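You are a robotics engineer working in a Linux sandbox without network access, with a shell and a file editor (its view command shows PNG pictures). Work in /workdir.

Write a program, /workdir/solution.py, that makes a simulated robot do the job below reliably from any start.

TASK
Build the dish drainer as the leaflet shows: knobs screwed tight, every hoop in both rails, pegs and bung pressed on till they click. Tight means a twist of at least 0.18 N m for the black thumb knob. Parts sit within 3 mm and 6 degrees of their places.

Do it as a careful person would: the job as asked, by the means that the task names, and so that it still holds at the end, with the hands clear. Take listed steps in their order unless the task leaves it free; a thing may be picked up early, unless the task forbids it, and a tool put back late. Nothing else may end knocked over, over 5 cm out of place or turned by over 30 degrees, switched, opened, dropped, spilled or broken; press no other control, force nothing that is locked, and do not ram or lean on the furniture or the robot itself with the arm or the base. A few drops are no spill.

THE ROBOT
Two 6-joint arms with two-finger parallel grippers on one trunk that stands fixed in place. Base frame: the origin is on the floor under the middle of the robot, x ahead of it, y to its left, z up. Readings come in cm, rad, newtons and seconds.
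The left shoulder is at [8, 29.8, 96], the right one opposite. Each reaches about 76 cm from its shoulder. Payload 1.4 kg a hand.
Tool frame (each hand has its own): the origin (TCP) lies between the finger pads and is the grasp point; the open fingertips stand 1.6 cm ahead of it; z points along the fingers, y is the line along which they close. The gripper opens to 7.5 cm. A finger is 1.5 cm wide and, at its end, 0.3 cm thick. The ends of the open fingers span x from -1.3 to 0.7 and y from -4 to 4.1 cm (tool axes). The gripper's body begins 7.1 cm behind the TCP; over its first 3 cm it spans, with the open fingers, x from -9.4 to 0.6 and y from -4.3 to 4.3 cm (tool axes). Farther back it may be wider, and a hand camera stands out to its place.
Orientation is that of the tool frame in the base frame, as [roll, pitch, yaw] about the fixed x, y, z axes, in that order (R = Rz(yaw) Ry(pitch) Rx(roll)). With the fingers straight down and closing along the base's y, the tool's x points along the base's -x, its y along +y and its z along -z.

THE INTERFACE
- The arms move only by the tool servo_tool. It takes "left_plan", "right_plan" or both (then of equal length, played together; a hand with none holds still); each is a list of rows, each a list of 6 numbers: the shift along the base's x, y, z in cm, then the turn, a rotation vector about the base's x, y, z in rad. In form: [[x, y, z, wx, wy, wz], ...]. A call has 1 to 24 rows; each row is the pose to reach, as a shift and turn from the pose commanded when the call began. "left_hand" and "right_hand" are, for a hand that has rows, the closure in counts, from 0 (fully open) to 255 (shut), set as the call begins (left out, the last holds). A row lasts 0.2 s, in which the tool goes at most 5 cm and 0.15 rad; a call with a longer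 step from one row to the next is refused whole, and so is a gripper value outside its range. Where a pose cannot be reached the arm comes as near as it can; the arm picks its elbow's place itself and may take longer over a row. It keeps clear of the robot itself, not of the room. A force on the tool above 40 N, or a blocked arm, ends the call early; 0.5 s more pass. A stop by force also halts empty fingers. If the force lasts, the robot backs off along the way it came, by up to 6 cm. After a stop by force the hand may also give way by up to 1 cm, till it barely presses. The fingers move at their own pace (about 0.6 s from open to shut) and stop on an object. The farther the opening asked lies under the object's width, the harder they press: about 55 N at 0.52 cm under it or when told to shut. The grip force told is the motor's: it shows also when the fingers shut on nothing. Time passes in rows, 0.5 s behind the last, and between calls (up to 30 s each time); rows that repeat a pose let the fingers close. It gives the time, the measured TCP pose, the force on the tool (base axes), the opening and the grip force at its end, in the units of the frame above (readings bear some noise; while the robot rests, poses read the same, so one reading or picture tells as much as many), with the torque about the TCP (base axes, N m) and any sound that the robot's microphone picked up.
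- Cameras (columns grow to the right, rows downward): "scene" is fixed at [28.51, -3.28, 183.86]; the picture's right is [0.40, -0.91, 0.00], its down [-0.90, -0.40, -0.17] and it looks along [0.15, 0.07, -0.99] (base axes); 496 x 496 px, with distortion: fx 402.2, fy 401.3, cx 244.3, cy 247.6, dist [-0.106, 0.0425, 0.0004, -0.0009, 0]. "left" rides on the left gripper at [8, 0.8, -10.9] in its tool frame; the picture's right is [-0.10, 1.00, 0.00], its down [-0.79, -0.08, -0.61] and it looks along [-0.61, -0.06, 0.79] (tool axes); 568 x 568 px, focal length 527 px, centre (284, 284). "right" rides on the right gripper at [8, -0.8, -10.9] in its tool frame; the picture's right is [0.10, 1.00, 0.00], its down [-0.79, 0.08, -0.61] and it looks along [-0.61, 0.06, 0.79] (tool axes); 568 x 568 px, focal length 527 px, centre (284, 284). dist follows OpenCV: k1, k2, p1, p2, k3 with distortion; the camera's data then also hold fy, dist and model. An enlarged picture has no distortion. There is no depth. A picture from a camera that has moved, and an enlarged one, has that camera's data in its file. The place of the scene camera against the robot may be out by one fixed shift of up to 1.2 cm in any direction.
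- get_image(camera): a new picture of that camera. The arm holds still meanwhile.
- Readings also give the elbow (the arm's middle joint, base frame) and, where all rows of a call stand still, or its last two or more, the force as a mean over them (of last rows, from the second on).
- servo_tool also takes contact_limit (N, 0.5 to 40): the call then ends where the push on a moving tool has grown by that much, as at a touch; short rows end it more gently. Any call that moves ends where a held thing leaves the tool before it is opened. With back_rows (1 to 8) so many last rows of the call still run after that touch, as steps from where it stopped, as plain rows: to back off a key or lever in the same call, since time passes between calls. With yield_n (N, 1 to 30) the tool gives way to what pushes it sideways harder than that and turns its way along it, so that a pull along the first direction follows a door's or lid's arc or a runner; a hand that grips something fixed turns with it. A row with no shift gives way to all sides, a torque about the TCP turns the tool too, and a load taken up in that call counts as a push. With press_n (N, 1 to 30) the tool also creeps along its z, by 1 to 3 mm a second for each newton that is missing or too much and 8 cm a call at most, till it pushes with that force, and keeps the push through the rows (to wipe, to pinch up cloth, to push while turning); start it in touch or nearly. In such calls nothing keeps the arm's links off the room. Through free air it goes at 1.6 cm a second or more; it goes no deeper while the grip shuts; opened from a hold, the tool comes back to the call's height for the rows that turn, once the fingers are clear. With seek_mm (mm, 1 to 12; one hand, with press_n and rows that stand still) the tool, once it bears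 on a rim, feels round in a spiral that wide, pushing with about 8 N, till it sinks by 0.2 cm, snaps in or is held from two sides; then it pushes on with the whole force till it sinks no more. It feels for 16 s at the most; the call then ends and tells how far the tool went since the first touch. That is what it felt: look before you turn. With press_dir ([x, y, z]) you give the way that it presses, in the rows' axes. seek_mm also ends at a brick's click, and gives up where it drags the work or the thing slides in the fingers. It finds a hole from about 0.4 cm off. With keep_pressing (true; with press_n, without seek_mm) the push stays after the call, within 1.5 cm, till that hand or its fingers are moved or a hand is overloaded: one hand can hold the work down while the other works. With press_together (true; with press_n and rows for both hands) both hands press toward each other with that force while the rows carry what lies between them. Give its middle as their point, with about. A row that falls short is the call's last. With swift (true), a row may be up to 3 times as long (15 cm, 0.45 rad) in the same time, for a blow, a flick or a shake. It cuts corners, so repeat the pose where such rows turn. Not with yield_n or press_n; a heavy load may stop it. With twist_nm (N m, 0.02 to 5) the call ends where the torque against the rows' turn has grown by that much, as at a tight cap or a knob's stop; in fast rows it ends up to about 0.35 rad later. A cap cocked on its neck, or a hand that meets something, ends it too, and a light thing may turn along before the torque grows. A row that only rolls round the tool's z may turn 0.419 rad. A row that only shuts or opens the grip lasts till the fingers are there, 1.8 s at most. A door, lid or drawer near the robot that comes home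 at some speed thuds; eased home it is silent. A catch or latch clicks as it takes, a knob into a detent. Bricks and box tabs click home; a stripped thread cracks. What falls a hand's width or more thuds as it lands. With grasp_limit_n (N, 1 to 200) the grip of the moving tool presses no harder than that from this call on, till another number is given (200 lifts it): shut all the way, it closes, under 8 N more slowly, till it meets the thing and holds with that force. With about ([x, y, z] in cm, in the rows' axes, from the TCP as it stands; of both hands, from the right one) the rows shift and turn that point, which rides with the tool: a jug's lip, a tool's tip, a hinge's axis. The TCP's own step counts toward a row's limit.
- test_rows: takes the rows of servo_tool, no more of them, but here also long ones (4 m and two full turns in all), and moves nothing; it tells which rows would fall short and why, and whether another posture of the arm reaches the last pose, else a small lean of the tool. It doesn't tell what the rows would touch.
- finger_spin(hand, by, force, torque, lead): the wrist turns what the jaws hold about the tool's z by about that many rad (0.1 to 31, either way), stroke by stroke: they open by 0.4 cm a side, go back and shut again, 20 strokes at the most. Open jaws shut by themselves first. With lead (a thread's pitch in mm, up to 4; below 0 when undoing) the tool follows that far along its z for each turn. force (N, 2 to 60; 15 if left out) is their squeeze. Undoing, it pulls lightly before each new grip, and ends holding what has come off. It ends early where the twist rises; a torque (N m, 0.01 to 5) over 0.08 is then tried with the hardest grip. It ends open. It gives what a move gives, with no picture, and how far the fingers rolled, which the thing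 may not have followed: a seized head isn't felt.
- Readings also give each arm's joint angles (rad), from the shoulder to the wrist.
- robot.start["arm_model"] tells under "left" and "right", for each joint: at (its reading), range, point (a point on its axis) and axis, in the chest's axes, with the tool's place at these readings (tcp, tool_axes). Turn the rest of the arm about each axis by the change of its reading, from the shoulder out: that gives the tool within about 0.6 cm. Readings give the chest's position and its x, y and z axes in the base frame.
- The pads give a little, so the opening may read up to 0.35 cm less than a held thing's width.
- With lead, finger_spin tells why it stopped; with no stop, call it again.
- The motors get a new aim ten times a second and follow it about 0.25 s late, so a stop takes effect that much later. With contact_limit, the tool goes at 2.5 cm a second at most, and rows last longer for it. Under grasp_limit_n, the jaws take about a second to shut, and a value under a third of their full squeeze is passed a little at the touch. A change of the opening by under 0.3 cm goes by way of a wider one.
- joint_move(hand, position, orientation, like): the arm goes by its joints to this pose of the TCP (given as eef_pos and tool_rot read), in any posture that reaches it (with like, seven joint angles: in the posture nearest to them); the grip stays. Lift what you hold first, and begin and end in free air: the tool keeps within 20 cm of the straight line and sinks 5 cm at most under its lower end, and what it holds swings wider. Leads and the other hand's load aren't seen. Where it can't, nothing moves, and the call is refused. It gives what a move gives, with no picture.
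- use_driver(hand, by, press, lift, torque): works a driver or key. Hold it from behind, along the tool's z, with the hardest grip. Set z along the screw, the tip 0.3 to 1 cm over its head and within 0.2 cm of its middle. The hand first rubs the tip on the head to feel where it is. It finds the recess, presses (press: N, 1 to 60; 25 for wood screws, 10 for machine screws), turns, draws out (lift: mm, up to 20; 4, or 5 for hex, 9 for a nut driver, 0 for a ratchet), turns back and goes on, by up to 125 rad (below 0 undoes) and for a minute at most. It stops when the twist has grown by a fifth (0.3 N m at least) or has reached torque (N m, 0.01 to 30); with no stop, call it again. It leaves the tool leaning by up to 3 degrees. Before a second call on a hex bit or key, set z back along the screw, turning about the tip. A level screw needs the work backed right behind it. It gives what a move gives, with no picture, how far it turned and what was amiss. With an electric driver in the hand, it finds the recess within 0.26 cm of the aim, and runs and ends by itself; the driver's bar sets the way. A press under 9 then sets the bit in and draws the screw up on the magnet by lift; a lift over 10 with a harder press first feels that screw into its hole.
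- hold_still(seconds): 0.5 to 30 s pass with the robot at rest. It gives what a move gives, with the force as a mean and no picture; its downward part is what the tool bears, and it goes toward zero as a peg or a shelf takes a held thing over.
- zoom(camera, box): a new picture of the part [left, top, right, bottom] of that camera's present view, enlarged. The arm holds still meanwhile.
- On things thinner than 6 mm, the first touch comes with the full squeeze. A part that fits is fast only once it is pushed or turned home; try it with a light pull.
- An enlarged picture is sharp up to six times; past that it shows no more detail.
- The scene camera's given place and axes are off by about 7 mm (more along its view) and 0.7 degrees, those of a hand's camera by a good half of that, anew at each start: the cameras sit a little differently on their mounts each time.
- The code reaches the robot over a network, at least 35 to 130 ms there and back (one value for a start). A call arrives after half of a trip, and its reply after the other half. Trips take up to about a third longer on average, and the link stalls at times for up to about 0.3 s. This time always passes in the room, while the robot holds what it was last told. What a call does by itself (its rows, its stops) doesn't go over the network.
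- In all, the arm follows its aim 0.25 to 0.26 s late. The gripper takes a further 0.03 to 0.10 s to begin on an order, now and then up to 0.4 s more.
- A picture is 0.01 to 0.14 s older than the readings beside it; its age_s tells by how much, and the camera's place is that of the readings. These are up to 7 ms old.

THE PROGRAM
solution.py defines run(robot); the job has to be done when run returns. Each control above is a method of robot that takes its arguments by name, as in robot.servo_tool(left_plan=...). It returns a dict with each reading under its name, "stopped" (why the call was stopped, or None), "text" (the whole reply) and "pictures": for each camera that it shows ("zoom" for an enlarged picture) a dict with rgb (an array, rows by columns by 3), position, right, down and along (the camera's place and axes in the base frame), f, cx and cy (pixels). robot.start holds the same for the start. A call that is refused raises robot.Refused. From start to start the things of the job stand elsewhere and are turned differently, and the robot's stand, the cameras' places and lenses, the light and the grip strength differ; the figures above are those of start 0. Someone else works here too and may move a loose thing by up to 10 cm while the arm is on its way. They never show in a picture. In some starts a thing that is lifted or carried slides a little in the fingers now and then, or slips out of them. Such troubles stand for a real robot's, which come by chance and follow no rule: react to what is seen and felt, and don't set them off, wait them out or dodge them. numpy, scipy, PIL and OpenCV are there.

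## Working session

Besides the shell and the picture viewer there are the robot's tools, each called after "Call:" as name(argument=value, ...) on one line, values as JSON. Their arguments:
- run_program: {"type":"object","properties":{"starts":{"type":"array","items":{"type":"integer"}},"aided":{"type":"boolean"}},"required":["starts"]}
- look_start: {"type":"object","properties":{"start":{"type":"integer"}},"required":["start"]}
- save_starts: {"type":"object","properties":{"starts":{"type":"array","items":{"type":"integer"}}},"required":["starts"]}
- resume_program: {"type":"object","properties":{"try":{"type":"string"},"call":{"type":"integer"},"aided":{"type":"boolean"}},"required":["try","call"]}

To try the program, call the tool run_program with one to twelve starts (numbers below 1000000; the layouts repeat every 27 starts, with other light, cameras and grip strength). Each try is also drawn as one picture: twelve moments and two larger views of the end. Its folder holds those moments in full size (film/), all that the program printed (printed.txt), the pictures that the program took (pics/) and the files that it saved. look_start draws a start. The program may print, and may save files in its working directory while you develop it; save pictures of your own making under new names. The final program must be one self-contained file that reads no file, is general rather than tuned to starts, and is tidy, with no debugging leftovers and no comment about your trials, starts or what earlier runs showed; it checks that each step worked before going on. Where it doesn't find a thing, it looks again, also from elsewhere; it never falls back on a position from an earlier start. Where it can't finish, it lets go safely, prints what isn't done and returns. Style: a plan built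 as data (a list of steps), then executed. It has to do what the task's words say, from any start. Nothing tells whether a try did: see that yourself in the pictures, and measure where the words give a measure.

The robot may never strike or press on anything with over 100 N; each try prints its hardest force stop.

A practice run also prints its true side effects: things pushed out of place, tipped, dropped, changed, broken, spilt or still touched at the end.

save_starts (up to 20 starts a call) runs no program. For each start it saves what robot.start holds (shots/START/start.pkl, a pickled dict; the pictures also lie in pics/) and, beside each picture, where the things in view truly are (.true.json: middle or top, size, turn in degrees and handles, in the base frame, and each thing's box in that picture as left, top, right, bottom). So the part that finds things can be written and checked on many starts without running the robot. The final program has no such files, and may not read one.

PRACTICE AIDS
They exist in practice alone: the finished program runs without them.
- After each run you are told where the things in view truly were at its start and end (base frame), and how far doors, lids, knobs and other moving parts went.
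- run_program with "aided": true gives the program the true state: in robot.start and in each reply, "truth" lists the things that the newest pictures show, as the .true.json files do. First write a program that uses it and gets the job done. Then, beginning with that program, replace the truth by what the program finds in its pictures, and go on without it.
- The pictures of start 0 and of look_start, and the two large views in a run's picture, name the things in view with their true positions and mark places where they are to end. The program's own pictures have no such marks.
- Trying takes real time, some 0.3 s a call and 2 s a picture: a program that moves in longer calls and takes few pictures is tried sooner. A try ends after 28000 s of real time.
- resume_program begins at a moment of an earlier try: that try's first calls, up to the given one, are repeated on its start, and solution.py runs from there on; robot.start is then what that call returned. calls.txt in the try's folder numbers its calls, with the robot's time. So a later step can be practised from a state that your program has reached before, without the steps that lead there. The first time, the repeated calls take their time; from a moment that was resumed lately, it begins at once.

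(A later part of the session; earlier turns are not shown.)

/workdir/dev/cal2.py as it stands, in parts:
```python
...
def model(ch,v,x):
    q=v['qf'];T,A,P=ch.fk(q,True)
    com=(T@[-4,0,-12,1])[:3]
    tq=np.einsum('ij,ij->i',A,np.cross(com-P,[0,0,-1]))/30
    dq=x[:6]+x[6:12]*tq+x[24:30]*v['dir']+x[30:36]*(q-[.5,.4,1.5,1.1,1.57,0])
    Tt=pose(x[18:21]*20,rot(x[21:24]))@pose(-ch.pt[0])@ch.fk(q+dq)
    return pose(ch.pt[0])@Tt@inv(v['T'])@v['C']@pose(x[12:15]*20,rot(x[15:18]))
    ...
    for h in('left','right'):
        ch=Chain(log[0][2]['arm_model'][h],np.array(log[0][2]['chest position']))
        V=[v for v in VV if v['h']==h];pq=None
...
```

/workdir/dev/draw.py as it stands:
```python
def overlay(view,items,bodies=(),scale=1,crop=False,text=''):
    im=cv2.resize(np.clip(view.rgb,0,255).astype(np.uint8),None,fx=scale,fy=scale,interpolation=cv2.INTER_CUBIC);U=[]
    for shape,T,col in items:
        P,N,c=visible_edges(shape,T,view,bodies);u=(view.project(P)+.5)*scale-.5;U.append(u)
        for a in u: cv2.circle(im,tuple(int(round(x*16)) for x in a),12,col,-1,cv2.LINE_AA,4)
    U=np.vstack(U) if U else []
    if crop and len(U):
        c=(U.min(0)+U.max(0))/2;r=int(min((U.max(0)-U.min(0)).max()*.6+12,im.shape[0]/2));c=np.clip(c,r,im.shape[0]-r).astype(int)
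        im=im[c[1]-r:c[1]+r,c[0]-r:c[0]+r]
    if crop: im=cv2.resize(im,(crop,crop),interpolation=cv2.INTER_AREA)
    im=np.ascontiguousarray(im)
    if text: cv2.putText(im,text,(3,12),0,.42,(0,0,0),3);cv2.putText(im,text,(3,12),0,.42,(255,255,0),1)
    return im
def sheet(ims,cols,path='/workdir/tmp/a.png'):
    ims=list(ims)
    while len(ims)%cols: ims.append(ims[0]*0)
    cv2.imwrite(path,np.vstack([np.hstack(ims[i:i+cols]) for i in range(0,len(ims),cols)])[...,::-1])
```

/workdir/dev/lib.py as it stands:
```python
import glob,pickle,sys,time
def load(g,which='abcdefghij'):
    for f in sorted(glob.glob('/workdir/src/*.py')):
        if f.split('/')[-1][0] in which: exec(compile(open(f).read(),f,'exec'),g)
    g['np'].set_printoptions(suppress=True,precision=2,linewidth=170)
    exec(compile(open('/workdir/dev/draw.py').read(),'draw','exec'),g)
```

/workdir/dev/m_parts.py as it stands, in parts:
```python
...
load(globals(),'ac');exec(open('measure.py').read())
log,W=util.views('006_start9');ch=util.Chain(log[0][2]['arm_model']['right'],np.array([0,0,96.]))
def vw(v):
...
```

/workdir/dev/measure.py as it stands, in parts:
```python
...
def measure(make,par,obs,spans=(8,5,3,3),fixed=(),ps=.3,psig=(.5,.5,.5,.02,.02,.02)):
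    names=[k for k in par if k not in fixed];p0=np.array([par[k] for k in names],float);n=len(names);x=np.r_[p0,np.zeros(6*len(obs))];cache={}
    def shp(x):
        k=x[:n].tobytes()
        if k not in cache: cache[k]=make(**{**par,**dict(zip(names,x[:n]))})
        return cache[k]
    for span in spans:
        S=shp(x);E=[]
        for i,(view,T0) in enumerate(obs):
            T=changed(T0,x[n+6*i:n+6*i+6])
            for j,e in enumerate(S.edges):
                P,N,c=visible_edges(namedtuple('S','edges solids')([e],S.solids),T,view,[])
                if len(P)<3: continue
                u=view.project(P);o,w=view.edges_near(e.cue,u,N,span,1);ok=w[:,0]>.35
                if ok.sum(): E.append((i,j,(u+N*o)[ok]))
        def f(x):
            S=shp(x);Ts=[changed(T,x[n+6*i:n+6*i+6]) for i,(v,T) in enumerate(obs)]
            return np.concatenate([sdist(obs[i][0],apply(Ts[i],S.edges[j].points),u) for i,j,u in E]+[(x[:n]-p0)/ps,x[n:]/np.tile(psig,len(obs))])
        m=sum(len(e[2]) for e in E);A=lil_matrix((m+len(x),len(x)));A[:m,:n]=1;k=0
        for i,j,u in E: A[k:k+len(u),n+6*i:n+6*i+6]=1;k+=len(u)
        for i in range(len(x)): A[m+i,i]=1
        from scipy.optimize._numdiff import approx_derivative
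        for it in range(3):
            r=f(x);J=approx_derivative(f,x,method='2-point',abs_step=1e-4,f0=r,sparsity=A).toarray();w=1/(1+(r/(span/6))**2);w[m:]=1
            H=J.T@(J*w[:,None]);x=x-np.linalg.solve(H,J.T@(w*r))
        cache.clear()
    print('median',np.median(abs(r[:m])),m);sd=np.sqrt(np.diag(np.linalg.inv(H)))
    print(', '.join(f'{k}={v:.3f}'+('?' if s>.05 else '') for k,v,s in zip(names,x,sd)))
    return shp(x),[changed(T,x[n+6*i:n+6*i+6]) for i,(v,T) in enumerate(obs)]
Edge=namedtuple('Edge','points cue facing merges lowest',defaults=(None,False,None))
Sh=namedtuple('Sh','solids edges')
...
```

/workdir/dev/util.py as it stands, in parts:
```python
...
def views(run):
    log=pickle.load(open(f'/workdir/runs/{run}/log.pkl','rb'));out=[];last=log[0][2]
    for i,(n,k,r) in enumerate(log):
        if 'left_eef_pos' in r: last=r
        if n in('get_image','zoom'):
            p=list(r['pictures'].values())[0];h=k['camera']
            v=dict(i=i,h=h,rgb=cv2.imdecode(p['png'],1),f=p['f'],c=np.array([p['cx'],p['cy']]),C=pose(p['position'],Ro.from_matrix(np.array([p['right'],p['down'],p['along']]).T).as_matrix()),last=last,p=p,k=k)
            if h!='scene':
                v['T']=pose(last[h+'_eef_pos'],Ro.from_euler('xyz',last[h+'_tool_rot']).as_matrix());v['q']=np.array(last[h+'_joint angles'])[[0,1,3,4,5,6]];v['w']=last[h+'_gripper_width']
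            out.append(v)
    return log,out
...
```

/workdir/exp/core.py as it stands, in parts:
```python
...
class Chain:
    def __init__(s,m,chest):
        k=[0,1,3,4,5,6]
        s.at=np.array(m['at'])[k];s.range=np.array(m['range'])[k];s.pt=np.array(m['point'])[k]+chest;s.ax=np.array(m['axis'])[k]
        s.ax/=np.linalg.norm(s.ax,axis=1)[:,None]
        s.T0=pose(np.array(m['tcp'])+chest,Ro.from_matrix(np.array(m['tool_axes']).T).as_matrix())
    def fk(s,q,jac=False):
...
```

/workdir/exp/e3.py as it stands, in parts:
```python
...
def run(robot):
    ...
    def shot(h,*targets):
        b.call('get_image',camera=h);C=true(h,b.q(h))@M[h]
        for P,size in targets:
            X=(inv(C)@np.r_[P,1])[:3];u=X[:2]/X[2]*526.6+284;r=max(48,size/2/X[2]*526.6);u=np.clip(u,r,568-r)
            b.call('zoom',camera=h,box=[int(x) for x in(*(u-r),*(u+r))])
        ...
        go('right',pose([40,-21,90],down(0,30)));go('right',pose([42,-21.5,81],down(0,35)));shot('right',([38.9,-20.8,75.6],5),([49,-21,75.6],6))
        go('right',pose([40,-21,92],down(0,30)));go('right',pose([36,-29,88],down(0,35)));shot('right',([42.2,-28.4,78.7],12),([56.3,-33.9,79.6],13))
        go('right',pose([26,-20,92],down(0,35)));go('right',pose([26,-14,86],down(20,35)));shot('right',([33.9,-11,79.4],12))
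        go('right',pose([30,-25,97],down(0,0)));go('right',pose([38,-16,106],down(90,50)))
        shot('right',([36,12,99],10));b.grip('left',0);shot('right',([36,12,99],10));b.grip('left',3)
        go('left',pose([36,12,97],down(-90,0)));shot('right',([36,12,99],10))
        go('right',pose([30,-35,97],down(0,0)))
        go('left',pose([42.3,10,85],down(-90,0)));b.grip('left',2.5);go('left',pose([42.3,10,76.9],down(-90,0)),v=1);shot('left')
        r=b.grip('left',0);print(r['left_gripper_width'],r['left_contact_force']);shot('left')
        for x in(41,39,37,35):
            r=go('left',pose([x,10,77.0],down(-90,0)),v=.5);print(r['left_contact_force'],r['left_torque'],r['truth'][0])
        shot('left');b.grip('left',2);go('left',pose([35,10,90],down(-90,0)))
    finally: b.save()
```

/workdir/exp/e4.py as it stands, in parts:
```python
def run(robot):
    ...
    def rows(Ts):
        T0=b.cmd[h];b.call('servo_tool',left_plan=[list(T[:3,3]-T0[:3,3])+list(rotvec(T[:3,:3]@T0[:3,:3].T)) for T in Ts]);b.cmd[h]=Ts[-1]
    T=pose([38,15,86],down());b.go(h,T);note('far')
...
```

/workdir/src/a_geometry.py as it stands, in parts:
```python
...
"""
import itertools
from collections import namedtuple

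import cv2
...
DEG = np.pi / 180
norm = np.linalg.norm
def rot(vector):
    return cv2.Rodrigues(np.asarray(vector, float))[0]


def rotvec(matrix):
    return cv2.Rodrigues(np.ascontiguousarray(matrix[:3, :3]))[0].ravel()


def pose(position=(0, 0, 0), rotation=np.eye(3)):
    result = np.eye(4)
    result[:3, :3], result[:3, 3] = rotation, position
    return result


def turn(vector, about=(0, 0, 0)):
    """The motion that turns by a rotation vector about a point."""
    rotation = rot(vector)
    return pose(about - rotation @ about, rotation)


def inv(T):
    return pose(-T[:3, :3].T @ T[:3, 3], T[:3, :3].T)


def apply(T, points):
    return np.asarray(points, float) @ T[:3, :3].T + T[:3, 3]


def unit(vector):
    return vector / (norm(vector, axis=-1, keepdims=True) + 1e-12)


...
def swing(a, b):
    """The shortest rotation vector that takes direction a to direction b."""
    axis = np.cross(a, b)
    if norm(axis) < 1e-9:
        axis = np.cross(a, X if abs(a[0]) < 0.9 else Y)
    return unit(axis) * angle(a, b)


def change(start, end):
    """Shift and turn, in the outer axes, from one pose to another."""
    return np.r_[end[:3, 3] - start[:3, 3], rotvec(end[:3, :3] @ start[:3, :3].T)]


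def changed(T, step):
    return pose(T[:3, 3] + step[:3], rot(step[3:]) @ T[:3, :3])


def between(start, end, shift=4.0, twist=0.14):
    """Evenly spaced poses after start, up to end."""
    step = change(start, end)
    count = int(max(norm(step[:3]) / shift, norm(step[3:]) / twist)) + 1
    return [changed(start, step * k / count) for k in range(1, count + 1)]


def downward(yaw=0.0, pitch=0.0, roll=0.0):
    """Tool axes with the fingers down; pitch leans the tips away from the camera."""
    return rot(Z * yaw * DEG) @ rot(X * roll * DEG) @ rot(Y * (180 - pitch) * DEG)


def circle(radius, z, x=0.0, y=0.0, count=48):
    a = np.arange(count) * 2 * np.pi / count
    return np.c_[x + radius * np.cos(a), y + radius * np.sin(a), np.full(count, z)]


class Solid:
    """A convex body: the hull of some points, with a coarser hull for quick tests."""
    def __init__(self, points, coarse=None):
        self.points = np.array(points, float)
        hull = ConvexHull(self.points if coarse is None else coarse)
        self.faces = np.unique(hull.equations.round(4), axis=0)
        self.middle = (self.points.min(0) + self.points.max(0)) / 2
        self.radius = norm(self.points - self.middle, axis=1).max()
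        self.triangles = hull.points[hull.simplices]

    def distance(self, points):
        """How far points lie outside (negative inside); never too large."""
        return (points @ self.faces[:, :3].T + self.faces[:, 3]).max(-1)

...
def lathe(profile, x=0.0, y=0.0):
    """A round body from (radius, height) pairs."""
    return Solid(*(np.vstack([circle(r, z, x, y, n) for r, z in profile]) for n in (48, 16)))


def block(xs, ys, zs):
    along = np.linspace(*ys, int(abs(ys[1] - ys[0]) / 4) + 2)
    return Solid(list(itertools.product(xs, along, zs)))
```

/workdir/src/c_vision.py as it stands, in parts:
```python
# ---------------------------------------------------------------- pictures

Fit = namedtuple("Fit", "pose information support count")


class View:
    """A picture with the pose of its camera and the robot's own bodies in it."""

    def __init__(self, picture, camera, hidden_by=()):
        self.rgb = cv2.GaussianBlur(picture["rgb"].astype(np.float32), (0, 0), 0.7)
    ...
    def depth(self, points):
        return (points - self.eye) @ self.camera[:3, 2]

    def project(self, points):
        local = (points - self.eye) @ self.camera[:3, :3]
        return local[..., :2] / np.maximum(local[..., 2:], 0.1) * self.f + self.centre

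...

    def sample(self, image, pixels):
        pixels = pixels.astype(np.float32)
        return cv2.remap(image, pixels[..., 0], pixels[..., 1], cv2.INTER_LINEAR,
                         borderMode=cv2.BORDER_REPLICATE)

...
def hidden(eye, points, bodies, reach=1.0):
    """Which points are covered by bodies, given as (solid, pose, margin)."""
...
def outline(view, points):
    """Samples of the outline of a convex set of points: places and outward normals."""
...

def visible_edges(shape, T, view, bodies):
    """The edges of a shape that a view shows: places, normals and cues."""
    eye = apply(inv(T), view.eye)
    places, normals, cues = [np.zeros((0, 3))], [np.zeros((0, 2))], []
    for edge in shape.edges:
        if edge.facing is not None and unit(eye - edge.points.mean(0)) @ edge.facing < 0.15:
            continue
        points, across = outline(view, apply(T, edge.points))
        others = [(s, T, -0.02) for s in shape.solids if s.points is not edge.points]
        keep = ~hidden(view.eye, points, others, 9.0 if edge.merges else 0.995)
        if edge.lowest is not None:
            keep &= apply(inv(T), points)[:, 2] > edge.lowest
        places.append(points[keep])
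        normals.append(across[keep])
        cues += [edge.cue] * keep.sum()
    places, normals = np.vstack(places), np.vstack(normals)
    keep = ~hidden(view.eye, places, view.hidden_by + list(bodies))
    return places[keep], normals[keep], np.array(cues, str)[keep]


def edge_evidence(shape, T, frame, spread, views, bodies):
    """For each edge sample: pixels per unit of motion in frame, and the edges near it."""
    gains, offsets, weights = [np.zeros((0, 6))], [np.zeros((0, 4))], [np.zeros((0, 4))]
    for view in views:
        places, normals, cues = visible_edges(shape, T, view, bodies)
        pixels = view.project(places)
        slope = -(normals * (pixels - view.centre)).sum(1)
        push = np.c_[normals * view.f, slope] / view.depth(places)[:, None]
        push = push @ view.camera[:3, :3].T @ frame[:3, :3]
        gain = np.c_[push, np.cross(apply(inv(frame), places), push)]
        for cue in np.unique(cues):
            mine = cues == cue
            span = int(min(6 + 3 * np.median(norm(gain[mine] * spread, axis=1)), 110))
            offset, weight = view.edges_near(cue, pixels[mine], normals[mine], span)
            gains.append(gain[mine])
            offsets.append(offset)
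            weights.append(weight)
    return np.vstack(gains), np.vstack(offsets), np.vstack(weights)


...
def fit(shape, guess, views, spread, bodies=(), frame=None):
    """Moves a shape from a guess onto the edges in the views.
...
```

```bash
cd /workdir && git init -q 2>/dev/null; printf 'runs\npics\nshots\nstart0\ntmp\n__pycache__\n' > .gitignore; mv src/c_vision.py src/b_vision.py && python - <<'E'
s=open('src/b_vision.py').read()
s=s.replace('''Fit = namedtuple("Fit", "pose information support count")
''','''Fit = namedtuple("Fit", "pose information support count")


def camera_of(picture):
    axes = np.array([picture[name] for name in ("right", "down", "along")]).T
    return pose(picture["position"], Rotation.from_matrix(axes).as_matrix())
''')
a=s.index('def visible_edges');b=s.index('def edge_evidence')
s=s[:a]+s[b:]
s=s.replace('visible_edges(shape, T, view, bodies)','shape.visible_edges(T, view, bodies)')
open('src/b_vision.py','w').write(s)
s=open('dev/draw.py').read().replace('visible_edges(shape,T,view,bodies)','shape.visible_edges(T,view,bodies)');open('dev/draw.py','w').write(s)
s=open('dev/measure.py').read().replace("visible_edges(namedtuple('S','edges solids')([e],S.solids),T,view,[])","Shape(S.solids,[e]).visible_edges(T,view,[])");s=s[:s.index('Edge=namedtuple')];open('dev/measure.py','w').write(s)
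s=open('src/a_geometry.py').read().replace('from collections import namedtuple\n','import math\nfrom collections import namedtuple\nfrom functools import cached_property, lru_cache\n');open('src/a_geometry.py','w').write(s)
E
mkdir -p dev/old; mv dev/m_*.py dev/cal*.py dev/old/
cat > src/c_parts.py <<'E'
# ---------------------------------------------------------------- shapes

Edge = namedtuple("Edge", "points cue facing merges", defaults=(None, False))


class Shape:
    """Convex solids, and the outlines by which they are known in a picture."""

    def __init__(self, solids, edges=(), cue=None):
        self.solids = solids
        self.edges = [Edge(s.points, cue, merges=True) for s in solids if cue] + list(edges)

    @cached_property
    def skin(self):
        return np.vstack([s.skin(min(0.25 + s.radius / 20, 1.5)) for s in self.solids])

    def bodies(self, T, margin=0.0):
        return [(solid, T, margin) for solid in self.solids]

    def visible_edges(self, T, view, bodies):
        """The edges that a view shows: places, outward normals and cues."""
        eye = apply(inv(T), view.eye)
        places, normals, cues = [np.zeros((0, 3))], [np.zeros((0, 2))], []
        for edge in self.edges:
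            if edge.facing is not None and unit(eye - edge.points.mean(0)) @ edge.facing < 0.15:
                continue
            points, across = outline(view, apply(T, edge.points))
            if len(points):
                others = [(s, T, -0.02) for s in self.solids if s.points is not edge.points]
                keep = ~hidden(view.eye, points, others, 9.0 if edge.merges else 0.998)
                places.append(points[keep])
                normals.append(across[keep])
                cues += [edge.cue] * keep.sum()
        places, normals = np.vstack(places), np.vstack(normals)
        keep = ~hidden(view.eye, places, view.hidden_by + list(bodies))
        return places[keep], normals[keep], np.array(cues, str)[keep]


def rounded(half_x, half_y, radius, z):
    return np.vstack([circle(radius, z, x * (half_x - radius), y * (half_y - radius), 32)
                      for x in (1, -1) for y in np.linspace(-1, 1, 9)])


FLOOR, RIM, STUD_TOP, PIN_TOP, RING_TOP, DRAIN_TOP = 0.62, 1.55, 3.72, 1.9, 1.85, 1.35
HALF_WIDTH, HALF_LENGTH = 9.78, 19.8
STUDS = [(5, 17), (-5, 17), (5, -6), (-5, -6)]
PINS = [(0, -10.8), (-5.8, -10.8), (-5.8, -16.5)]
RING, DRAIN = (5.2, -14.6), (-0.55, -16.8)
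HOOP_HOLES = [-7.5, -4.5, -1.5, 1.5, 4.5, 7.5]


def base_shape():
    a, b = HALF_WIDTH, HALF_LENGTH
    posts = [lathe([(0.3, FLOOR), (0.3, STUD_TOP - 0.15), (0.18, STUD_TOP)], *at) for at in STUDS]
    posts += [lathe([(0.47, FLOOR), (0.47, PIN_TOP - 0.12), (0.35, PIN_TOP)], *at) for at in PINS]
    posts += [lathe([(3.25, FLOOR), (3.25, RING_TOP)], *RING),
              lathe([(1.43, FLOOR), (1.43, DRAIN_TOP)], *DRAIN)]
    walls = [block((s * (a - 0.4), s * a), (1 - b, b - 1), (0, RIM)) for s in (1, -1)]
    walls += [block((1 - a, a - 1), (s * (b - 0.4), s * b), (0, RIM)) for s in (1, -1)]
    walls += [block((1 - a, a - 1), (1 - b, b - 1), (0, FLOOR))]
    edges = [Edge(np.r_[rounded(a, b, 1.58, RIM), rounded(a - 0.05, b - 0.05, 1.58, 0.43)], "light"),
             Edge(circle(2.97, RING_TOP, *RING), "any"), Edge(circle(0.92, DRAIN_TOP, *DRAIN), "dark")]
    return Shape(posts + walls, edges + [Edge(post.points, "dark") for post in posts])


BASE = base_shape()

# Sections through a finger: z, its two ends in x, its two faces outward from the pad.
FINGER = [(1.6, 0.53, -0.71, 0, 0.24), (1.3, 0.53, -0.96, 0, 0.32), (-1.09, 0.53, -2.99, 0.06, 0.75),
          (-4.88, 0.53, -6.18, 0.3, 2.26), (-5.5, 0.53, -8.89, 1.31, 2.58)]
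PALM = block((-9.4, 0.7), (-6.5, 6.5), (-10.5, -5.3))
WRIST = lathe([(4.3, -21), (4.3, -10)], x=-4.3)
CAMERA = Solid([(x, y, z) for y in (-3.2, 3.2)
                for x, z in ((9.8, -9.5), (6.2, -12.3), (11.5, -11.7), (8, -14.8), (0, -15), (0, -12.5))])


@lru_cache(maxsize=64)
def hand_shape(opening):
    fingers = [Solid([(x, side * (opening / 2 + y), z) for z, *s in piece for x in s[:2] for y in s[2:]])
               for side in (1, -1) for piece in (FINGER[:3], FINGER[2:])]
    return Shape(fingers + [PALM], [Edge(f.points, "dark", merges=True) for f in fingers])


E
cat > src/d_arm.py <<'E'
# ---------------------------------------------------------------- arms

OPEN = 7.5
STIFFNESS = np.array([80, 80, 80, 10, 10, 10]) * 100.0  # N cm per rad
SHAKE = np.array([1, 1, -1, 1, 1, 1]) * 0.016  # rad: just frees each joint from its friction

# What calibration finds, and how large each error may be expected to be.
OFFSETS, SAG, FOOT, TIP, MOUNT = np.split(np.arange(24), [6, 12, 15, 18])
ERROR_SIZES = np.repeat([3 * DEG, 1 * DEG, 1.5, 0.6, 0.35, 0.5 * DEG], [6, 6, 3, 3, 3, 3])


class Trouble(Exception):
    """Something did not go as planned; the step may be tried again."""


class Link:
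    """The robot and its newest readings."""

    def __init__(self, robot):
        self.robot = robot
        self.readings = robot.start

    def call(self, name, **arguments):
        try:
            reply = getattr(self.robot, name)(**arguments)
        except self.robot.Refused as refusal:
            raise Trouble(f"{name} was refused: {refusal}") from None
        if "left_eef_pos" in reply:
            self.readings = reply
        return reply

    def picture(self, camera, box=None):
        if box is None:
            return self.call("get_image", camera=camera)["pictures"][camera]
        return self.call("zoom", camera=camera, box=box)["pictures"]["zoom"]


class Chain:
    """An arm's links. Its angles count from the upright, stretched arm."""

    AXES = (Z, Y, Y, Y, X, Z)

    def __init__(self, model, chest):
        at, limits, points, axes = (np.delete(model[key], 2, axis=0)
                                    for key in ("at", "range", "point", "axis"))
        points = points + chest
        tool = pose(np.add(model["tcp"], chest), np.transpose(model["tool_axes"]))
        wrist = points[5] + axes[5] * ((points[4] - points[5]) @ axes[5])
        self.foot = np.r_[points[0, :2], points[1, 2]]
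        self.lengths = norm(np.diff([self.foot, *points[1:4], wrist], axis=0), axis=1)
        self.steps = [self.foot, *(self.lengths[:, None] * [X, Z, Z, Z]), np.zeros(3)]
        self.to_tool = (tool[:3, 3] - wrist) @ tool[:3, :3]
        q = self.angles(tool)
        signs = np.sign((self.joint_axes(self.frames(q)) * axes).sum(1))
        self.limits = np.sort(q[:, None] + signs[:, None] * (limits - at[:, None]))
        self.limits[2, 0] = 0.3

    def frames(self, q):
        """The frame behind each joint, then the tool's."""
        found = [np.eye(4)]
        for step, axis, value in zip(self.steps, self.AXES, q):
            found.append(found[-1] @ pose(step, rot(axis * value)))
        return np.array(found[1:] + [found[-1] @ pose(self.to_tool)])

    def tool(self, q):
        return self.frames(q)[-1]

    def joint_axes(self, frames):
        return np.einsum("kij,kj->ki", frames[:6, :3, :3], self.AXES)

    def torques(self, q, point, force):
        """What a force at a point of the tool does to each joint."""
        frames = self.frames(q)
        levers = apply(frames[-1], point) - frames[:6, :3, 3]
        return (np.cross(levers, force) * self.joint_axes(frames)).sum(1)

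    def angles(self, tool):
        out, upper, fore, last = self.lengths
        x, y, z = tool[:3, 3] - tool[:3, :3] @ self.to_tool - self.foot
        heading = math.atan2(y, x)
        R = rot(-Z * heading) @ tool[:3, :3]
        slope = math.atan2(R[0, 2], R[2, 2]) % (2 * np.pi)
        r, z = math.hypot(x, y) - out - last * math.sin(slope), z - last * math.cos(slope)
        cosine = (r * r + z * z - upper ** 2 - fore ** 2) / (2 * upper * fore)
        elbow = math.acos(max(-1, min(1, cosine)))
        shoulder = math.atan2(r, z) - math.atan2(fore * math.sin(elbow), upper + fore * math.cos(elbow))
        return np.array([heading, shoulder, elbow, slope - shoulder - elbow,
                         math.atan2(-R[1, 2], math.hypot(R[1, 0], R[1, 1])), math.atan2(R[1, 0], R[1, 1])])

    def room(self, q):
        """How far the nearest joint is from its limit."""
        return min((q - self.limits[:, 0]).min(), (self.limits[:, 1] - q).min())


class Arm:
    """One arm, driven in true poses: its calibration stands between them and the readings."""

    def __init__(self, link, side):
        start = link.robot.start
        self.link, self.side = link, side
        self.chain = Chain(start["arm_model"][side], start["chest position"])
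        self.order = self.reading
        self.given_mount = inv(self.reading) @ camera_of(start["pictures"][side])
        self.errors = np.zeros(len(ERROR_SIZES))
        self.sightings = []
        self.held = None
        self.hold = np.eye(4)

    def read(self, name):
        return np.array(self.link.readings[f"{self.side}_{name}"])

    @property
    def reading(self):
        return pose(self.read("eef_pos"), Rotation.from_euler("xyz", self.read("tool_rot")).as_matrix())

    @property
    def opening(self):
        return max(float(self.read("gripper_width")), 0.0)

    @property
    def tool(self):
        return self.corrected(self.reading, self.errors)

    @property
    def aim(self):
        return self.corrected(self.order, self.errors)

    def joint_errors(self, q, errors):
        return errors[OFFSETS] + errors[SAG] * self.chain.torques(q, (-4, 0, -12), -Z / 30)

    def corrected(self, reading, errors):
        q = self.chain.angles(reading)
        return pose(errors[FOOT]) @ self.chain.tool(q + self.joint_errors(q, errors)) @ pose(errors[TIP])

    def uncorrected(self, tool):
        true = q = self.angles(tool)
        for _ in range(2):
            q = true - self.joint_errors(q, self.errors)
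        return self.chain.tool(q)

    def angles(self, tool):
        return self.chain.angles(pose(-self.errors[FOOT]) @ tool @ pose(-self.errors[TIP]))

    def placed(self, q):
        return pose(self.errors[FOOT]) @ self.chain.tool(q) @ pose(self.errors[TIP])

    def room(self, tool):
        q = self.angles(tool)
        return min(self.chain.room(q), self.chain.room(q - self.errors[OFFSETS]))

    @property
    def mount(self):
        return changed(self.given_mount, self.errors[MOUNT])

    def view(self, picture):
        tool = self.tool
        return View(picture, tool @ self.mount, hand_shape(round(self.opening, 1)).bodies(tool, 0.12))

    def look(self):
        return self.view(self.link.picture(self.side))

    def note(self, reading, camera, information, slack):
        """Keeps where the camera was found: in the room or, with no reading, on the hand."""
        doubt = np.linalg.inv(information + 1e-2 * np.eye(6))
        doubt += np.diag(np.repeat([slack, 2 * slack * DEG], 3) ** 2)
        self.sightings.append((reading, camera, np.linalg.inv(np.linalg.cholesky(doubt))))

    def calibrate(self):
        """Fits the errors to all sightings; returns how far off each of them is left."""
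        def misses(scaled):
            errors = scaled * ERROR_SIZES
            mount = changed(self.given_mount, errors[MOUNT])
            return np.concatenate([scaled] + [
                weight @ change(camera, mount if reading is None else self.corrected(reading, errors) @ mount)
                for reading, camera, weight in self.sightings])

        result = least_squares(misses, self.errors / ERROR_SIZES + 1e-2, loss="soft_l1", f_scale=2,
                               max_nfev=25, ftol=1e-4)
        self.errors = result.x * ERROR_SIZES
        return norm(result.fun[len(ERROR_SIZES):].reshape(-1, 6), axis=1)

    def play(self, poses, rest=0, **options):
        """Moves through true poses, one row each where the speed limits allow it."""
        orders = [self.order]
        for tool in poses:
            orders += between(orders[-1], self.uncorrected(tool), 4.8, 0.145)
        orders = orders[1:] + orders[-1:] * rest
        for first in range(0, len(orders), 24):
            batch = orders[first:first + 24]
            options[f"{self.side}_plan"] = [change(self.order, T).tolist() for T in batch]
            reply = self.link.call("servo_tool", **options)
            self.order = batch[-1]
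            if reply["stopped"] or "short" in reply["text"]:
                self.order = self.reading
                raise Trouble(f"the {self.side} arm was stopped: {reply['stopped'] or 'out of reach'}")

    def line(self, tool, pace=1.5, rest=0):
        self.play(between(self.aim, tool, pace, 0.1), rest)

    def shaken(self, tool, strength):
        return self.placed(self.angles(tool) + SHAKE * strength)

    def settling(self, tool):
        """Ever smaller swings of the joints, after which friction leaves no lag."""
        return [self.shaken(tool, (-1) ** k * (1 - k / 8)) for k in range(9) for _ in range(2)]

    def set_opening(self, opening, force=200):
        counts = int(np.clip(round(255 * (1 - opening / OPEN)), 0, 255))
        self.play([], rest=6, grasp_limit_n=force, **{f"{self.side}_hand": counts})


E
cat >> src/b_vision.py <<'E'
def search(shape, view, stances, places, slack, keep=4):
    """The poses, of all stances at all places, whose edges the view confirms best.

    A stance is a pose that is shifted by a place; edges may be off by slack.
    """
    middle = places[norm(places - places.mean(0), axis=1).argmin()]
    reach = int(np.clip(round(slack * view.f / view.depth(middle)), 1, 24))
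    bare = view.unbounded()
    shifts = ((places - middle) @ view.camera[:3, :3]).astype(np.float32)
    found = []
    for stance in stances:
        points, normals, cues = shape.visible_edges(pose(middle) @ stance, bare, [])
        if len(points) < 12:
            continue
        points = ((points - view.eye) @ view.camera[:3, :3]).astype(np.float32)
        ways = np.round(np.arctan2(normals[:, 1], normals[:, 0]) * 6 / np.pi).astype(int) % 12
        tried = np.arange(len(places))
        for count, survivors in ((24, 80), (200, 12)):
            chosen = np.zeros(len(points), bool)
            chosen[np.linspace(0, len(points) - 1, count).astype(int)] = True
            scores = np.zeros(len(tried))
            for cue in np.unique(cues[chosen]):
                mine = chosen & (cues == cue)
                local = points[mine] + shifts[tried, None]
                pixels = local[..., :2] / np.maximum(local[..., 2:], 1) * view.f + view.centre
                u, v = np.moveaxis((np.clip(pixels + 1, 0, view.size - 1) / 2).astype(int), -1, 0)
                scores += view.edge_maps(cue, reach)[ways[mine], v, u].sum(1) / (255 * chosen.sum())
            best = np.argsort(-scores)[:survivors]
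            tried, scores = tried[best], scores[best]
        found += [(score, k, stance) for score, k in zip(scores, tried)]
    poses = []
    for _, k, stance in sorted(found, key=lambda entry: -entry[0])[:300]:
        T = pose(places[k]) @ stance
        steps = (change(T, other) for other in poses)
        if len(poses) < keep and all(norm(s[:3]) > 4 * slack or norm(s[3:]) > 0.7 for s in steps):
            poses.append(T)
    return poses


E
python - <<'E'
s=open('/workdir/src/b_vision.py').read()
s=s.replace('''    def sample(self''','''    def edge_maps(self, cue, reach):
        """For twelve directions, at half size: whether the cue falls that way within reach."""
        if (cue, reach) not in self.cues:
            image = cv2.GaussianBlur(self.cue(cue), (0, 0), 0.5 + reach / 12)
            du, dv = (cv2.Sobel(image, -1, *order).reshape(*image.shape[:2], -1) / -4
                      for order in ((1, 0), (0, 1)))
            maps = np.zeros((12, *(self.size[::-1] + 1) // 2), np.uint8)
            for k, (c, s, _) in enumerate(circle(1, 0, count=12).tolist()):
                fall, aside = du * c + dv * s, abs(du * s - dv * c).max(2)
                fall = np.maximum((abs(fall) if cue == "any" else fall).max(2) - 1.5 * aside, 0)
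                weight = (255 * fall ** 2 / (fall ** 2 + 0.07 ** 2)).astype(np.uint8)
                weight = cv2.dilate(weight, np.ones((2 * reach + 1,) * 2, np.uint8))
                maps[k, 1:-1, 1:-1] = cv2.blur(weight, (reach | 1,) * 2)[::2, ::2][1:-1, 1:-1]
            self.cues[cue, reach] = maps
        return self.cues[cue, reach]

    def unbounded(self):
        """The same camera with no border to its picture and nothing in its way."""
        wide = copy.copy(self)
        wide.centre, wide.size, wide.hidden_by = self.centre + 3000, self.size + 6000, []
        return wide

    def box_round(self, points, least=0):
        """The square part of the picture that shows the points."""
        pixels = self.project(np.asarray(points))
        side = min(max(np.ptp(pixels, axis=0).max(), least, self.size[0] / 6), self.size.min())
        corner = np.clip((pixels.min(0) + pixels.max(0) - side) / 2, 0, self.size - side).astype(int)
        return [*corner.tolist(), *(corner + int(side)).tolist()]

    def sample(self''')
open('/workdir/src/b_vision.py','w').write(s)
s=open('/workdir/src/a_geometry.py').read().replace('import itertools\n','import copy\nimport itertools\n');open('/workdir/src/a_geometry.py','w').write(s)
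E
cat > dev/t.py <<'E'
from lib import *
import json
load(globals(),'abcd')
ims=[]
for s in range(17):
    st=pickle.load(open(f'/workdir/shots/{s}/start.pkl','rb'));p=st['pictures']['scene']
    th=json.load(open(glob.glob(f'/workdir/shots/{s}/pics/*scene*.true.json')[0]))['things']
    K=np.array([[p['f'],0,p['cx']],[0,p['fy'],p['cy']],[0,0,1]])
    p=dict(p,rgb=cv2.undistort(p['rgb'],K,np.array(p['dist'])))
    v=View(p,camera_of(p));t=time.time()
    places=np.array(list(itertools.product(np.arange(30,75,1.),np.arange(-30,30,1.),[70,75,80])))
    R=search(BASE,v,[turn(Z*a*DEG) for a in range(0,360,5)],places,.7)
    F=[fit(BASE,T,[v],[1,1,3,.7,.7,3]) for T in R];f=max(F,key=lambda f:f.support)
    print(s,th[0]['centre'],[round(f.support,2) for f in F],f.pose[:3,3],rotvec(f.pose)/DEG,round(time.time()-t,1))
    if s==0:
      for h in('left','right'):
        c=Chain(st['arm_model'][h],st['chest position']);print(c.lengths,c.to_tool,c.limits.T)
E
cd dev && python t.py
```

```text
0 [57.0, 11.0, 76.5] [np.float64(0.7), np.float64(0.71), np.float64(0.69), np.float64(0.26)] [55.38 12.08 73.19] [0.   0.05 0.15] 1.6
[ 2.   26.4  25.22  7.4 ] [ 4.4   0.   16.63] [[-3.02 -1.54  0.3  -1.3  -1.54 -2.06]
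 [ 2.58  2.06  2.81  1.78  1.54  2.06]]
[ 2.   26.4  25.22  7.4 ] [ 4.4  -0.01 16.63] [[-2.58 -1.54  0.3  -1.3  -1.54 -2.06]
 [ 3.02  2.06  2.81  1.78  1.54  2.06]]
1 [57.0, 11.0, 76.5] [np.float64(0.68), np.float64(0.67), np.float64(0.67), np.float64(0.35)] [56.02 11.81 74.92] [-0.01  0.04 -0.02] 1.5
2 [60.9, 3.4, 76.5] [np.float64(0.6), np.float64(0.64), np.float64(0.61), np.float64(0.63)] [58.54  2.55 74.73] [-0.04  0.21 -0.85] 1.5
3 [57.0, 11.0, 76.5] [np.float64(0.6), np.float64(0.6), np.float64(0.59), np.float64(0.49)] [56.33 10.89 73.84] [-0.03  0.05  0.06] 1.5
4 [52.2, 6.2, 76.5] [np.float64(0.6), np.float64(0.62), np.float64(0.6), np.float64(0.46)] [53.27  7.37 76.6 ] [ 0.06  0.02 -0.22] 1.5
5 [52.0, 1.0, 76.5] [np.float64(0.53), np.float64(0.52), np.float64(0.55), np.float64(0.29)] [51.12 -1.   75.49] [-0.07  0.01  0.02] 1.5
6 [52.0, -4.0, 76.5] [np.float64(0.82), np.float64(0.49), np.float64(0.48), np.float64(0.79)] [53.94 -1.98 75.03] [ 0.01 -0.24  0.15] 1.5
7 [54.4, 5.0, 76.5] [np.float64(0.7), np.float64(0.69), np.float64(0.69), np.float64(0.67)] [55.68  4.26 75.99] [ 0.   -0.02  0.84] 1.5
8 [57.1, 3.0, 76.5] [np.float64(0.69), np.float64(0.68), np.float64(0.68), np.float64(0.49)] [56.8   4.82 75.08] [ 0.01 -0.01  1.15] 1.6
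9 [51.9, 4.3, 76.5] [np.float64(0.72), np.float64(0.71), np.float64(0.71), np.float64(0.3)] [51.49  4.82 74.73] [ 0.05  0.03 -0.9 ] 1.6
10 [52.0, 11.0, 76.5] [np.float64(0.65), np.float64(0.57), np.float64(0.52), np.float64(0.3)] [52.97 11.3  74.68] [0.37 0.32 0.38] 1.6
11 [52.0, 6.0, 76.5] [np.float64(0.57), np.float64(0.57), np.float64(0.56), np.float64(0.3)] [51.84  6.32 75.53] [ 0.13 -0.   -0.67] 1.5
12 [52.2, 7.5, 76.5] [np.float64(0.53), np.float64(0.5), np.float64(0.5), np.float64(0.29)] [51.96  7.99 74.45] [ 0.06  0.05 -0.62] 1.4
13 [56.1, 5.2, 76.5] [np.float64(0.57), np.float64(0.55), np.float64(0.56), np.float64(0.37)] [56.58  5.72 75.16] [ 0.05 -0.01  0.68] 1.4
14 [56.7, -2.7, 76.5] [np.float64(0.7), np.float64(0.7), np.float64(0.69), np.float64(0.69)] [58.3  -3.27 75.12] [ 0.04 -0.03  1.21] 1.5
15 [52.0, 11.0, 76.5] [np.float64(0.56), np.float64(0.51), np.float64(0.56), np.float64(0.39)] [52.93 12.61 76.38] [-0.03 -0.02  0.63] 1.5
16 [52.1, -1.0, 76.5] [np.float64(0.62), np.float64(0.6), np.float64(0.59), np.float64(0.39)] [51.88  0.31 73.73] [-0.03  0.01  0.19] 1.6
```

```bash
cd /workdir && df -h . | tail -1 && cat > src/e_bench.py <<'E'
# ---------------------------------------------------------------- the bench

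MAT_THICKNESS = 0.7
TALLEST = 12.0


class Thing:
    def __init__(self, shape, T):
        self.shape, self.pose = shape, T
        self.mounted = False


@lru_cache(maxsize=64)
def whole_hand(opening):
    return Shape(hand_shape(opening).solids + [WRIST, CAMERA])


class Bench:
    """What is known of the table, and how the arms get about over it."""

    def __init__(self, robot):
        self.link = Link(robot)
        self.arms = [Arm(self.link, side) for side in ("left", "right")]
        self.things = []
        self.furniture = {"platform": block((-30, 17), (-44, 44), (0, 90)),
                          "trunk": block((-30, 11), (-37, 37), (0, 101))}
        self.base = None
        self.scene_error = np.eye(4)
        self.whole_scene = None

    def gap(self, shape, T, ignore=(), enough=3.0):
        """The least room between a shape and what is on and round the table."""
        skin = apply(T, shape.skin)
        least = min(enough, *(solid.distance(skin).min() for solid in self.furniture.values()))
        low, high = skin.min(0) - least, skin.max(0) + least
        back = inv(T)
        for thing in self.things:
            if least <= 0 or thing in ignore:
                continue
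            at = thing.pose[:3, 3]
            if norm(at - np.clip(at, low, high)) > thing.shape.radius:
                continue
            points = apply(back @ thing.pose, thing.shape.skin)
            for solid in shape.solids:
                near = (abs(points - solid.middle) < solid.half + least).all(1)
                if near.any():
                    least = min(least, solid.distance(points[near]).min())
        return least

    def arm_gap(self, arm, tool):
        least = self.gap(whole_hand(round(arm.opening, 1)), tool, [arm.held])
        if arm.held:
            least = min(least, self.gap(arm.held.shape, tool @ arm.hold, [arm.held]))
        return least

    def travel(self, arm, goal, rest=3):
        """Goes to a pose by the lowest way that is clear."""
        def raised(tool, height):
            q = arm.angles(pose(Z * max(height - tool[2, 3], 0)) @ tool)
            limits = arm.chain.limits + [0.06, -0.06]
            return np.clip(np.clip(q, *limits.T), *(limits.T + arm.errors[OFFSETS]))

        def path(corners):
            poses = []
            for a, b in zip(corners, corners[1:]):
                count = int((abs(b - a) / [0.07, 0.08, 0.1, 0.1, 0.1, 0.12]).max()) + 1
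                poses += [arm.placed(q) for q in np.linspace(a, b, count + 1)[1:]]
            return poses

        start = arm.aim
        wanted = min(2.5, self.arm_gap(arm, start), self.arm_gap(arm, goal)) - 0.3
        ways = []
        for rise in (0, 3, 6, 10, 14, 20, 28):
            height = min(start[2, 3], goal[2, 3]) + rise
            poses = path([arm.angles(start), raised(start, height), raised(goal, height), arm.angles(goal)])
            ways.append((min(self.arm_gap(arm, tool) for tool in poses), poses))
            if ways[-1][0] >= wanted:
                break
        least, poses = max(ways, key=lambda way: way[0])
        if least < min(wanted, 0.5):
            raise Trouble(f"the {arm.side} arm has no clear way")
        arm.play(poses, rest)

    def park(self, arm):
        home = pose(arm.chain.foot + arm.errors[FOOT] + [16, 0, 8], downward())
        if norm(change(arm.aim, home)) > 0.5:
            self.travel(arm, home, rest=0)

    def scene_view(self, points=None):
        """An enlarged picture from the fixed camera, of some points or of all it sees."""
        size = len(self.link.robot.start["pictures"]["scene"]["rgb"])
        box = [0, 0, size, size] if points is None else self.whole_scene.box_round(points)
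        picture = self.link.picture("scene", box)
        bodies = []
        for arm in self.arms:
            bodies += whole_hand(round(arm.opening, 1)).bodies(arm.tool, 2.0)
            bodies += [(LINK, T, 1.0) for T in arm.chain.frames(arm.angles(arm.tool))[1:3]]
        return View(picture, self.scene_error @ camera_of(picture), bodies)

    def find_base(self):
        view = self.whole_scene = self.scene_view()
        places = np.array(list(itertools.product(range(30, 80), range(-35, 35), (70, 75, 80))), float)
        stances = [turn(Z * yaw * DEG) for yaw in range(0, 360, 5)]
        fits = [fit(BASE, T, [view], (1, 1, 3, 0.7, 0.7, 3)) for T in search(BASE, view, stances, places, 0.7)]
        rough = max(fits, key=lambda found: found.support).pose
        view = self.scene_view(apply(rough, circle(HALF_LENGTH + 4, 0)))
        fits = [fit(BASE, rough @ turn(Z * yaw), [view], (0.6, 0.6, 1.5, 0.5, 0.5, 1)) for yaw in (0, np.pi)]
        found = max(fits, key=lambda found: found.support)
        if found.support < 0.35:
            raise Trouble("the base is not to be seen")
        level = turn(swing(found.pose[:3, 2], Z), found.pose[:3, 3])
        self.scene_error = level @ self.scene_error
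        self.base = Thing(BASE, level @ found.pose)
        self.things = [self.base]
        x, _, z = self.base.pose[:3, 3]
        self.furniture["unseen"] = block((18, 150), (-150, 150), (0, z + TALLEST))
        self.furniture["leaflet"] = block((x + 14, 150), (-150, 150), (0, z + 35))

    def viewpoints(self, arm, targets, distance, count, lean=1.0):
        """Clear poses, drawn by lot, from which the hand camera faces one of the targets."""
        lots = np.random.default_rng(len(arm.sightings))
        found = []
        for _ in range(40 * count):
            axes = downward(*lots.uniform((-110, -30, -30), (110, 40, 30)) * lean)
            target = targets[lots.integers(len(targets))]
            tool = pose(target - axes @ apply(arm.mount, distance * unit(Z - 0.15 * Y)), axes)
            if arm.room(tool) > 0.15 and self.arm_gap(arm, tool) > 2.5:
                found.append(tool)
            if len(found) == count:
                break
        return found

    def calibrate(self, arm):
        """Finds the errors of an arm's readings by looking at the base from many sides."""
        base, used = self.base.pose, [np.zeros(6)]
        arm.sightings = []
        for k in range(20):
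            first = len(used) == 1
            targets = apply(base, [(0, 0, 0)] if first else [(0, y, 0) for y in (-13, -8, 0, 8, 13)])
            options = self.viewpoints(arm, targets, 42 if first else (34, 38, 31)[k % 3], 25, 0.4 if first else 1)
            if not options:
                continue
            tool = max(options, key=lambda T: norm((arm.angles(T) - used) * [2, 1, 1, 1, 2, 1], axis=1).min())
            arm.set_opening((OPEN, 2.5, 5.0, 1.0)[k % 4])
            self.travel(arm, tool)
            picture = self.link.picture(arm.side)
            in_hand = View(picture, arm.mount)
            found = fit(hand_shape(round(arm.opening, 2)), np.eye(4), [in_hand],
                        np.full(6, 0.3 if first else 0.08), frame=pose(in_hand.eye))
            if found.support > 0.5:
                arm.note(None, inv(found.pose) @ in_hand.camera, found.information, 0.05)
                arm.calibrate()
            view = arm.view(picture)
            doubt = np.array([1, 1, 1, 2, 2, 2]) * max(1.2 - 0.2 * len(used), 0.3)
            guesses = [base]
            if len(used) < 4:
                places = base[:3, 3] + list(itertools.product(range(-10, 11), range(-10, 11), (-4, -2, 0, 2, 4)))
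                stances = [pose(rotation=rot(Z * yaw * DEG) @ base[:3, :3]) for yaw in range(-9, 10, 3)]
                guesses += search(BASE, view, stances, places, 0.7)
            fits = [fit(BASE, T, [view], doubt, frame=pose(view.eye)) for T in guesses]
            fits = [fit(BASE, found.pose, [view], doubt / 2, frame=pose(view.eye)) for found in fits]
            found = max(fits, key=lambda found: (found.support - 0.2) * found.count)
            if found.support > 0.45:
                arm.note(arm.reading, base @ inv(found.pose) @ view.camera, found.information, 0.06)
                used.append(arm.angles(tool))
                if (arm.calibrate() < 6)[[s[0] is not None for s in arm.sightings]].sum() >= 12:
                    break
        else:
            raise Trouble(f"the {arm.side} arm could not be calibrated")
        arm.set_opening(OPEN)


E
python - <<'E'
s=open('/workdir/src/a_geometry.py').read().replace("        self.radius = norm(self.points - self.middle","        self.half = np.ptp(self.points, axis=0) / 2\n        self.radius = norm(self.points - self.middle");open('/workdir/src/a_geometry.py','w').write(s)
s=open('/workdir/src/c_parts.py').read().replace("+ list(edges)\n","+ list(edges)\n        self.radius = max(norm(s.points, axis=1).max() for s in solids)\n").replace("CAMERA = Solid(","LINK = block((-4.5, 4.5), (-4.5, 4.5), (-5, 30))\nCAMERA = Solid(");open('/workdir/src/c_parts.py','w').write(s)
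E
cat > dev/harness.py <<'E'

# ================= DEV HARNESS
import pickle as _pk, sys as _sys, time as _time, traceback as _tb
np.set_printoptions(suppress=True,precision=2,linewidth=200)
_D=dict(views=[],fits=[],calls=0,pics=0,log=open('log.txt','w'),moves=[],t=0)
def say(*a): print(f"[{_D['calls']} p{_D['pics']-1} {_D['t']:.0f}s]",*a,file=_D['log'],flush=True)
def _six(v): return np.asarray(v)*[1,1,1,57.3,57.3,57.3]
_call=Link.call
def _c(self,name,**k):
    r=_call(self,name,**k);_D['calls']+=1;_D['t']=r.get('time_s',_D['t'])
    for p in r.get('pictures',{}).values(): p['n']=_D['pics'];p['cam']=k.get('camera');_D['pics']+=1
    if r['stopped'] or 'short' in r['text'] or 'sound' in r['text'] or name not in('servo_tool','get_image','zoom','hold_still'):
        say('REPLY',name,r['stopped'],[l for l in r['text'].split('\n') if not l.startswith(('left_','right_','chest','time_s')) and 'allow a turn' not in l])
    if 'left_eef_pos' in r: _D['moves'].append((_D['calls'],name,{a:b for a,b in k.items() if 'plan' not in a},{a:b for a,b in r.items() if a not in('pictures','text','truth')}))
    return r
Link.call=_c
_vinit=View.__init__
def _v(self,picture,camera,hidden_by=()):
    _vinit(self,picture,camera,hidden_by);self.id=len(_D['views'])
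    _D['views'].append(dict({a:b for a,b in picture.items() if a!='rgb'},camera=camera,hidden=[(s.points if len(s.points)<60 else s.points[::3],T,m) for s,T,m in hidden_by]))
View.__init__=_v
_fit=fit
def _nm(shape): return getattr(shape,'name',None) or next((k for k,v in globals().items() if v is shape),type(shape).__name__)
def fit(shape,guess,views,spread,bodies=(),frame=None):
    f=_fit(shape,guess,views,spread,bodies,frame)
    _D['fits'].append(dict(shape=_nm(shape),guess=guess,views=[v.id for v in views],spread=spread,frame=frame,pose=f.pose,support=f.support,count=f.count,call=_D['calls'],by=_sys._getframe(1).f_code.co_name,info=f.information))
    say(f"  fit#{len(_D['fits'])-1} {_D['fits'][-1]['by']} {_nm(shape)} s={f.support:.2f} n={f.count} at {f.pose[:3,3]} d={_six(change(guess,f.pose))}")
    return f
def _dump(): _pk.dump({k:_D[k] for k in _D if k!='log'},open('log.pkl','wb'))
_run=run
def run(robot):
    t=_time.time()
    try: _run(robot)
    except Exception: _tb.print_exc(file=_sys.stdout)
    finally: print('calls',_D['calls'],'pics',_D['pics'],'sim',_D['t'],'real',round(_time.time()-t),'cpu',round(_time.process_time()));_dump()
E
cat > build.py <<'E'
import glob,sys
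s=''.join(open(f).read() for f in sorted(glob.glob('/workdir/src/*.py')))
if sys.argv[1:]!=['final']:
    s+=''.join('\n'+open(f).read() for f in sys.argv[1:])+open('/workdir/dev/harness.py').read()
open('/workdir/solution.py','w').write(s.rstrip()+'\n');compile(s,'s','exec')
E
cat >> dev/draw.py <<'E'
class Run:
    def __init__(s,name):
        s.dir=sorted(glob.glob(f'/workdir/runs/{name}'))[-1];s.D=pickle.load(open(s.dir+'/log.pkl','rb'))
        s.files=sorted([f for f in glob.glob(s.dir+'/pics/*.png') if not f.split('/')[-1].startswith('000_')],key=lambda f:int(f.split('/')[-1].split('_')[0]))
        s.views=s.D['views'];s.fits=s.D['fits']
    def view(s,k):
        v=s.views[k]
        return View(dict(v,rgb=cv2.imread(s.files[v['n']])[...,::-1]),v['camera'],[(Solid(p),T,m) for p,T,m in v['hidden']])
    def pic(s,n): return s.view(max(k for k,v in enumerate(s.views) if v['n']==n))
def six(v): return np.asarray(v)*[1,1,1,57.3,57.3,57.3]
E
cat > exp/x1.py <<'E'
def run(robot):
    b=Bench(robot)
    b.furniture["unseen"] = block((18, 150), (-150, 150), (0, 88))
    for a in b.arms: b.park(a)
    b.find_base()
    for y in (-42,-14,14,42):
        for x in (-18,12):
            b.scene_view(apply(b.base.pose,circle(21,0,x,y)))
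    for a in b.arms:
        b.calibrate(a)
        print(a.side,a.calibrate(),a.errors/np.repeat([DEG,1,DEG],[12,9,3]))
        _D[a.side]=(a.sightings,a.errors,a.given_mount)
        b.park(a)
    _D['base']=b.base.pose
E
python build.py exp/x1.py
```

```text
/dev/vda        252G  1.6G   80G   2% /
```

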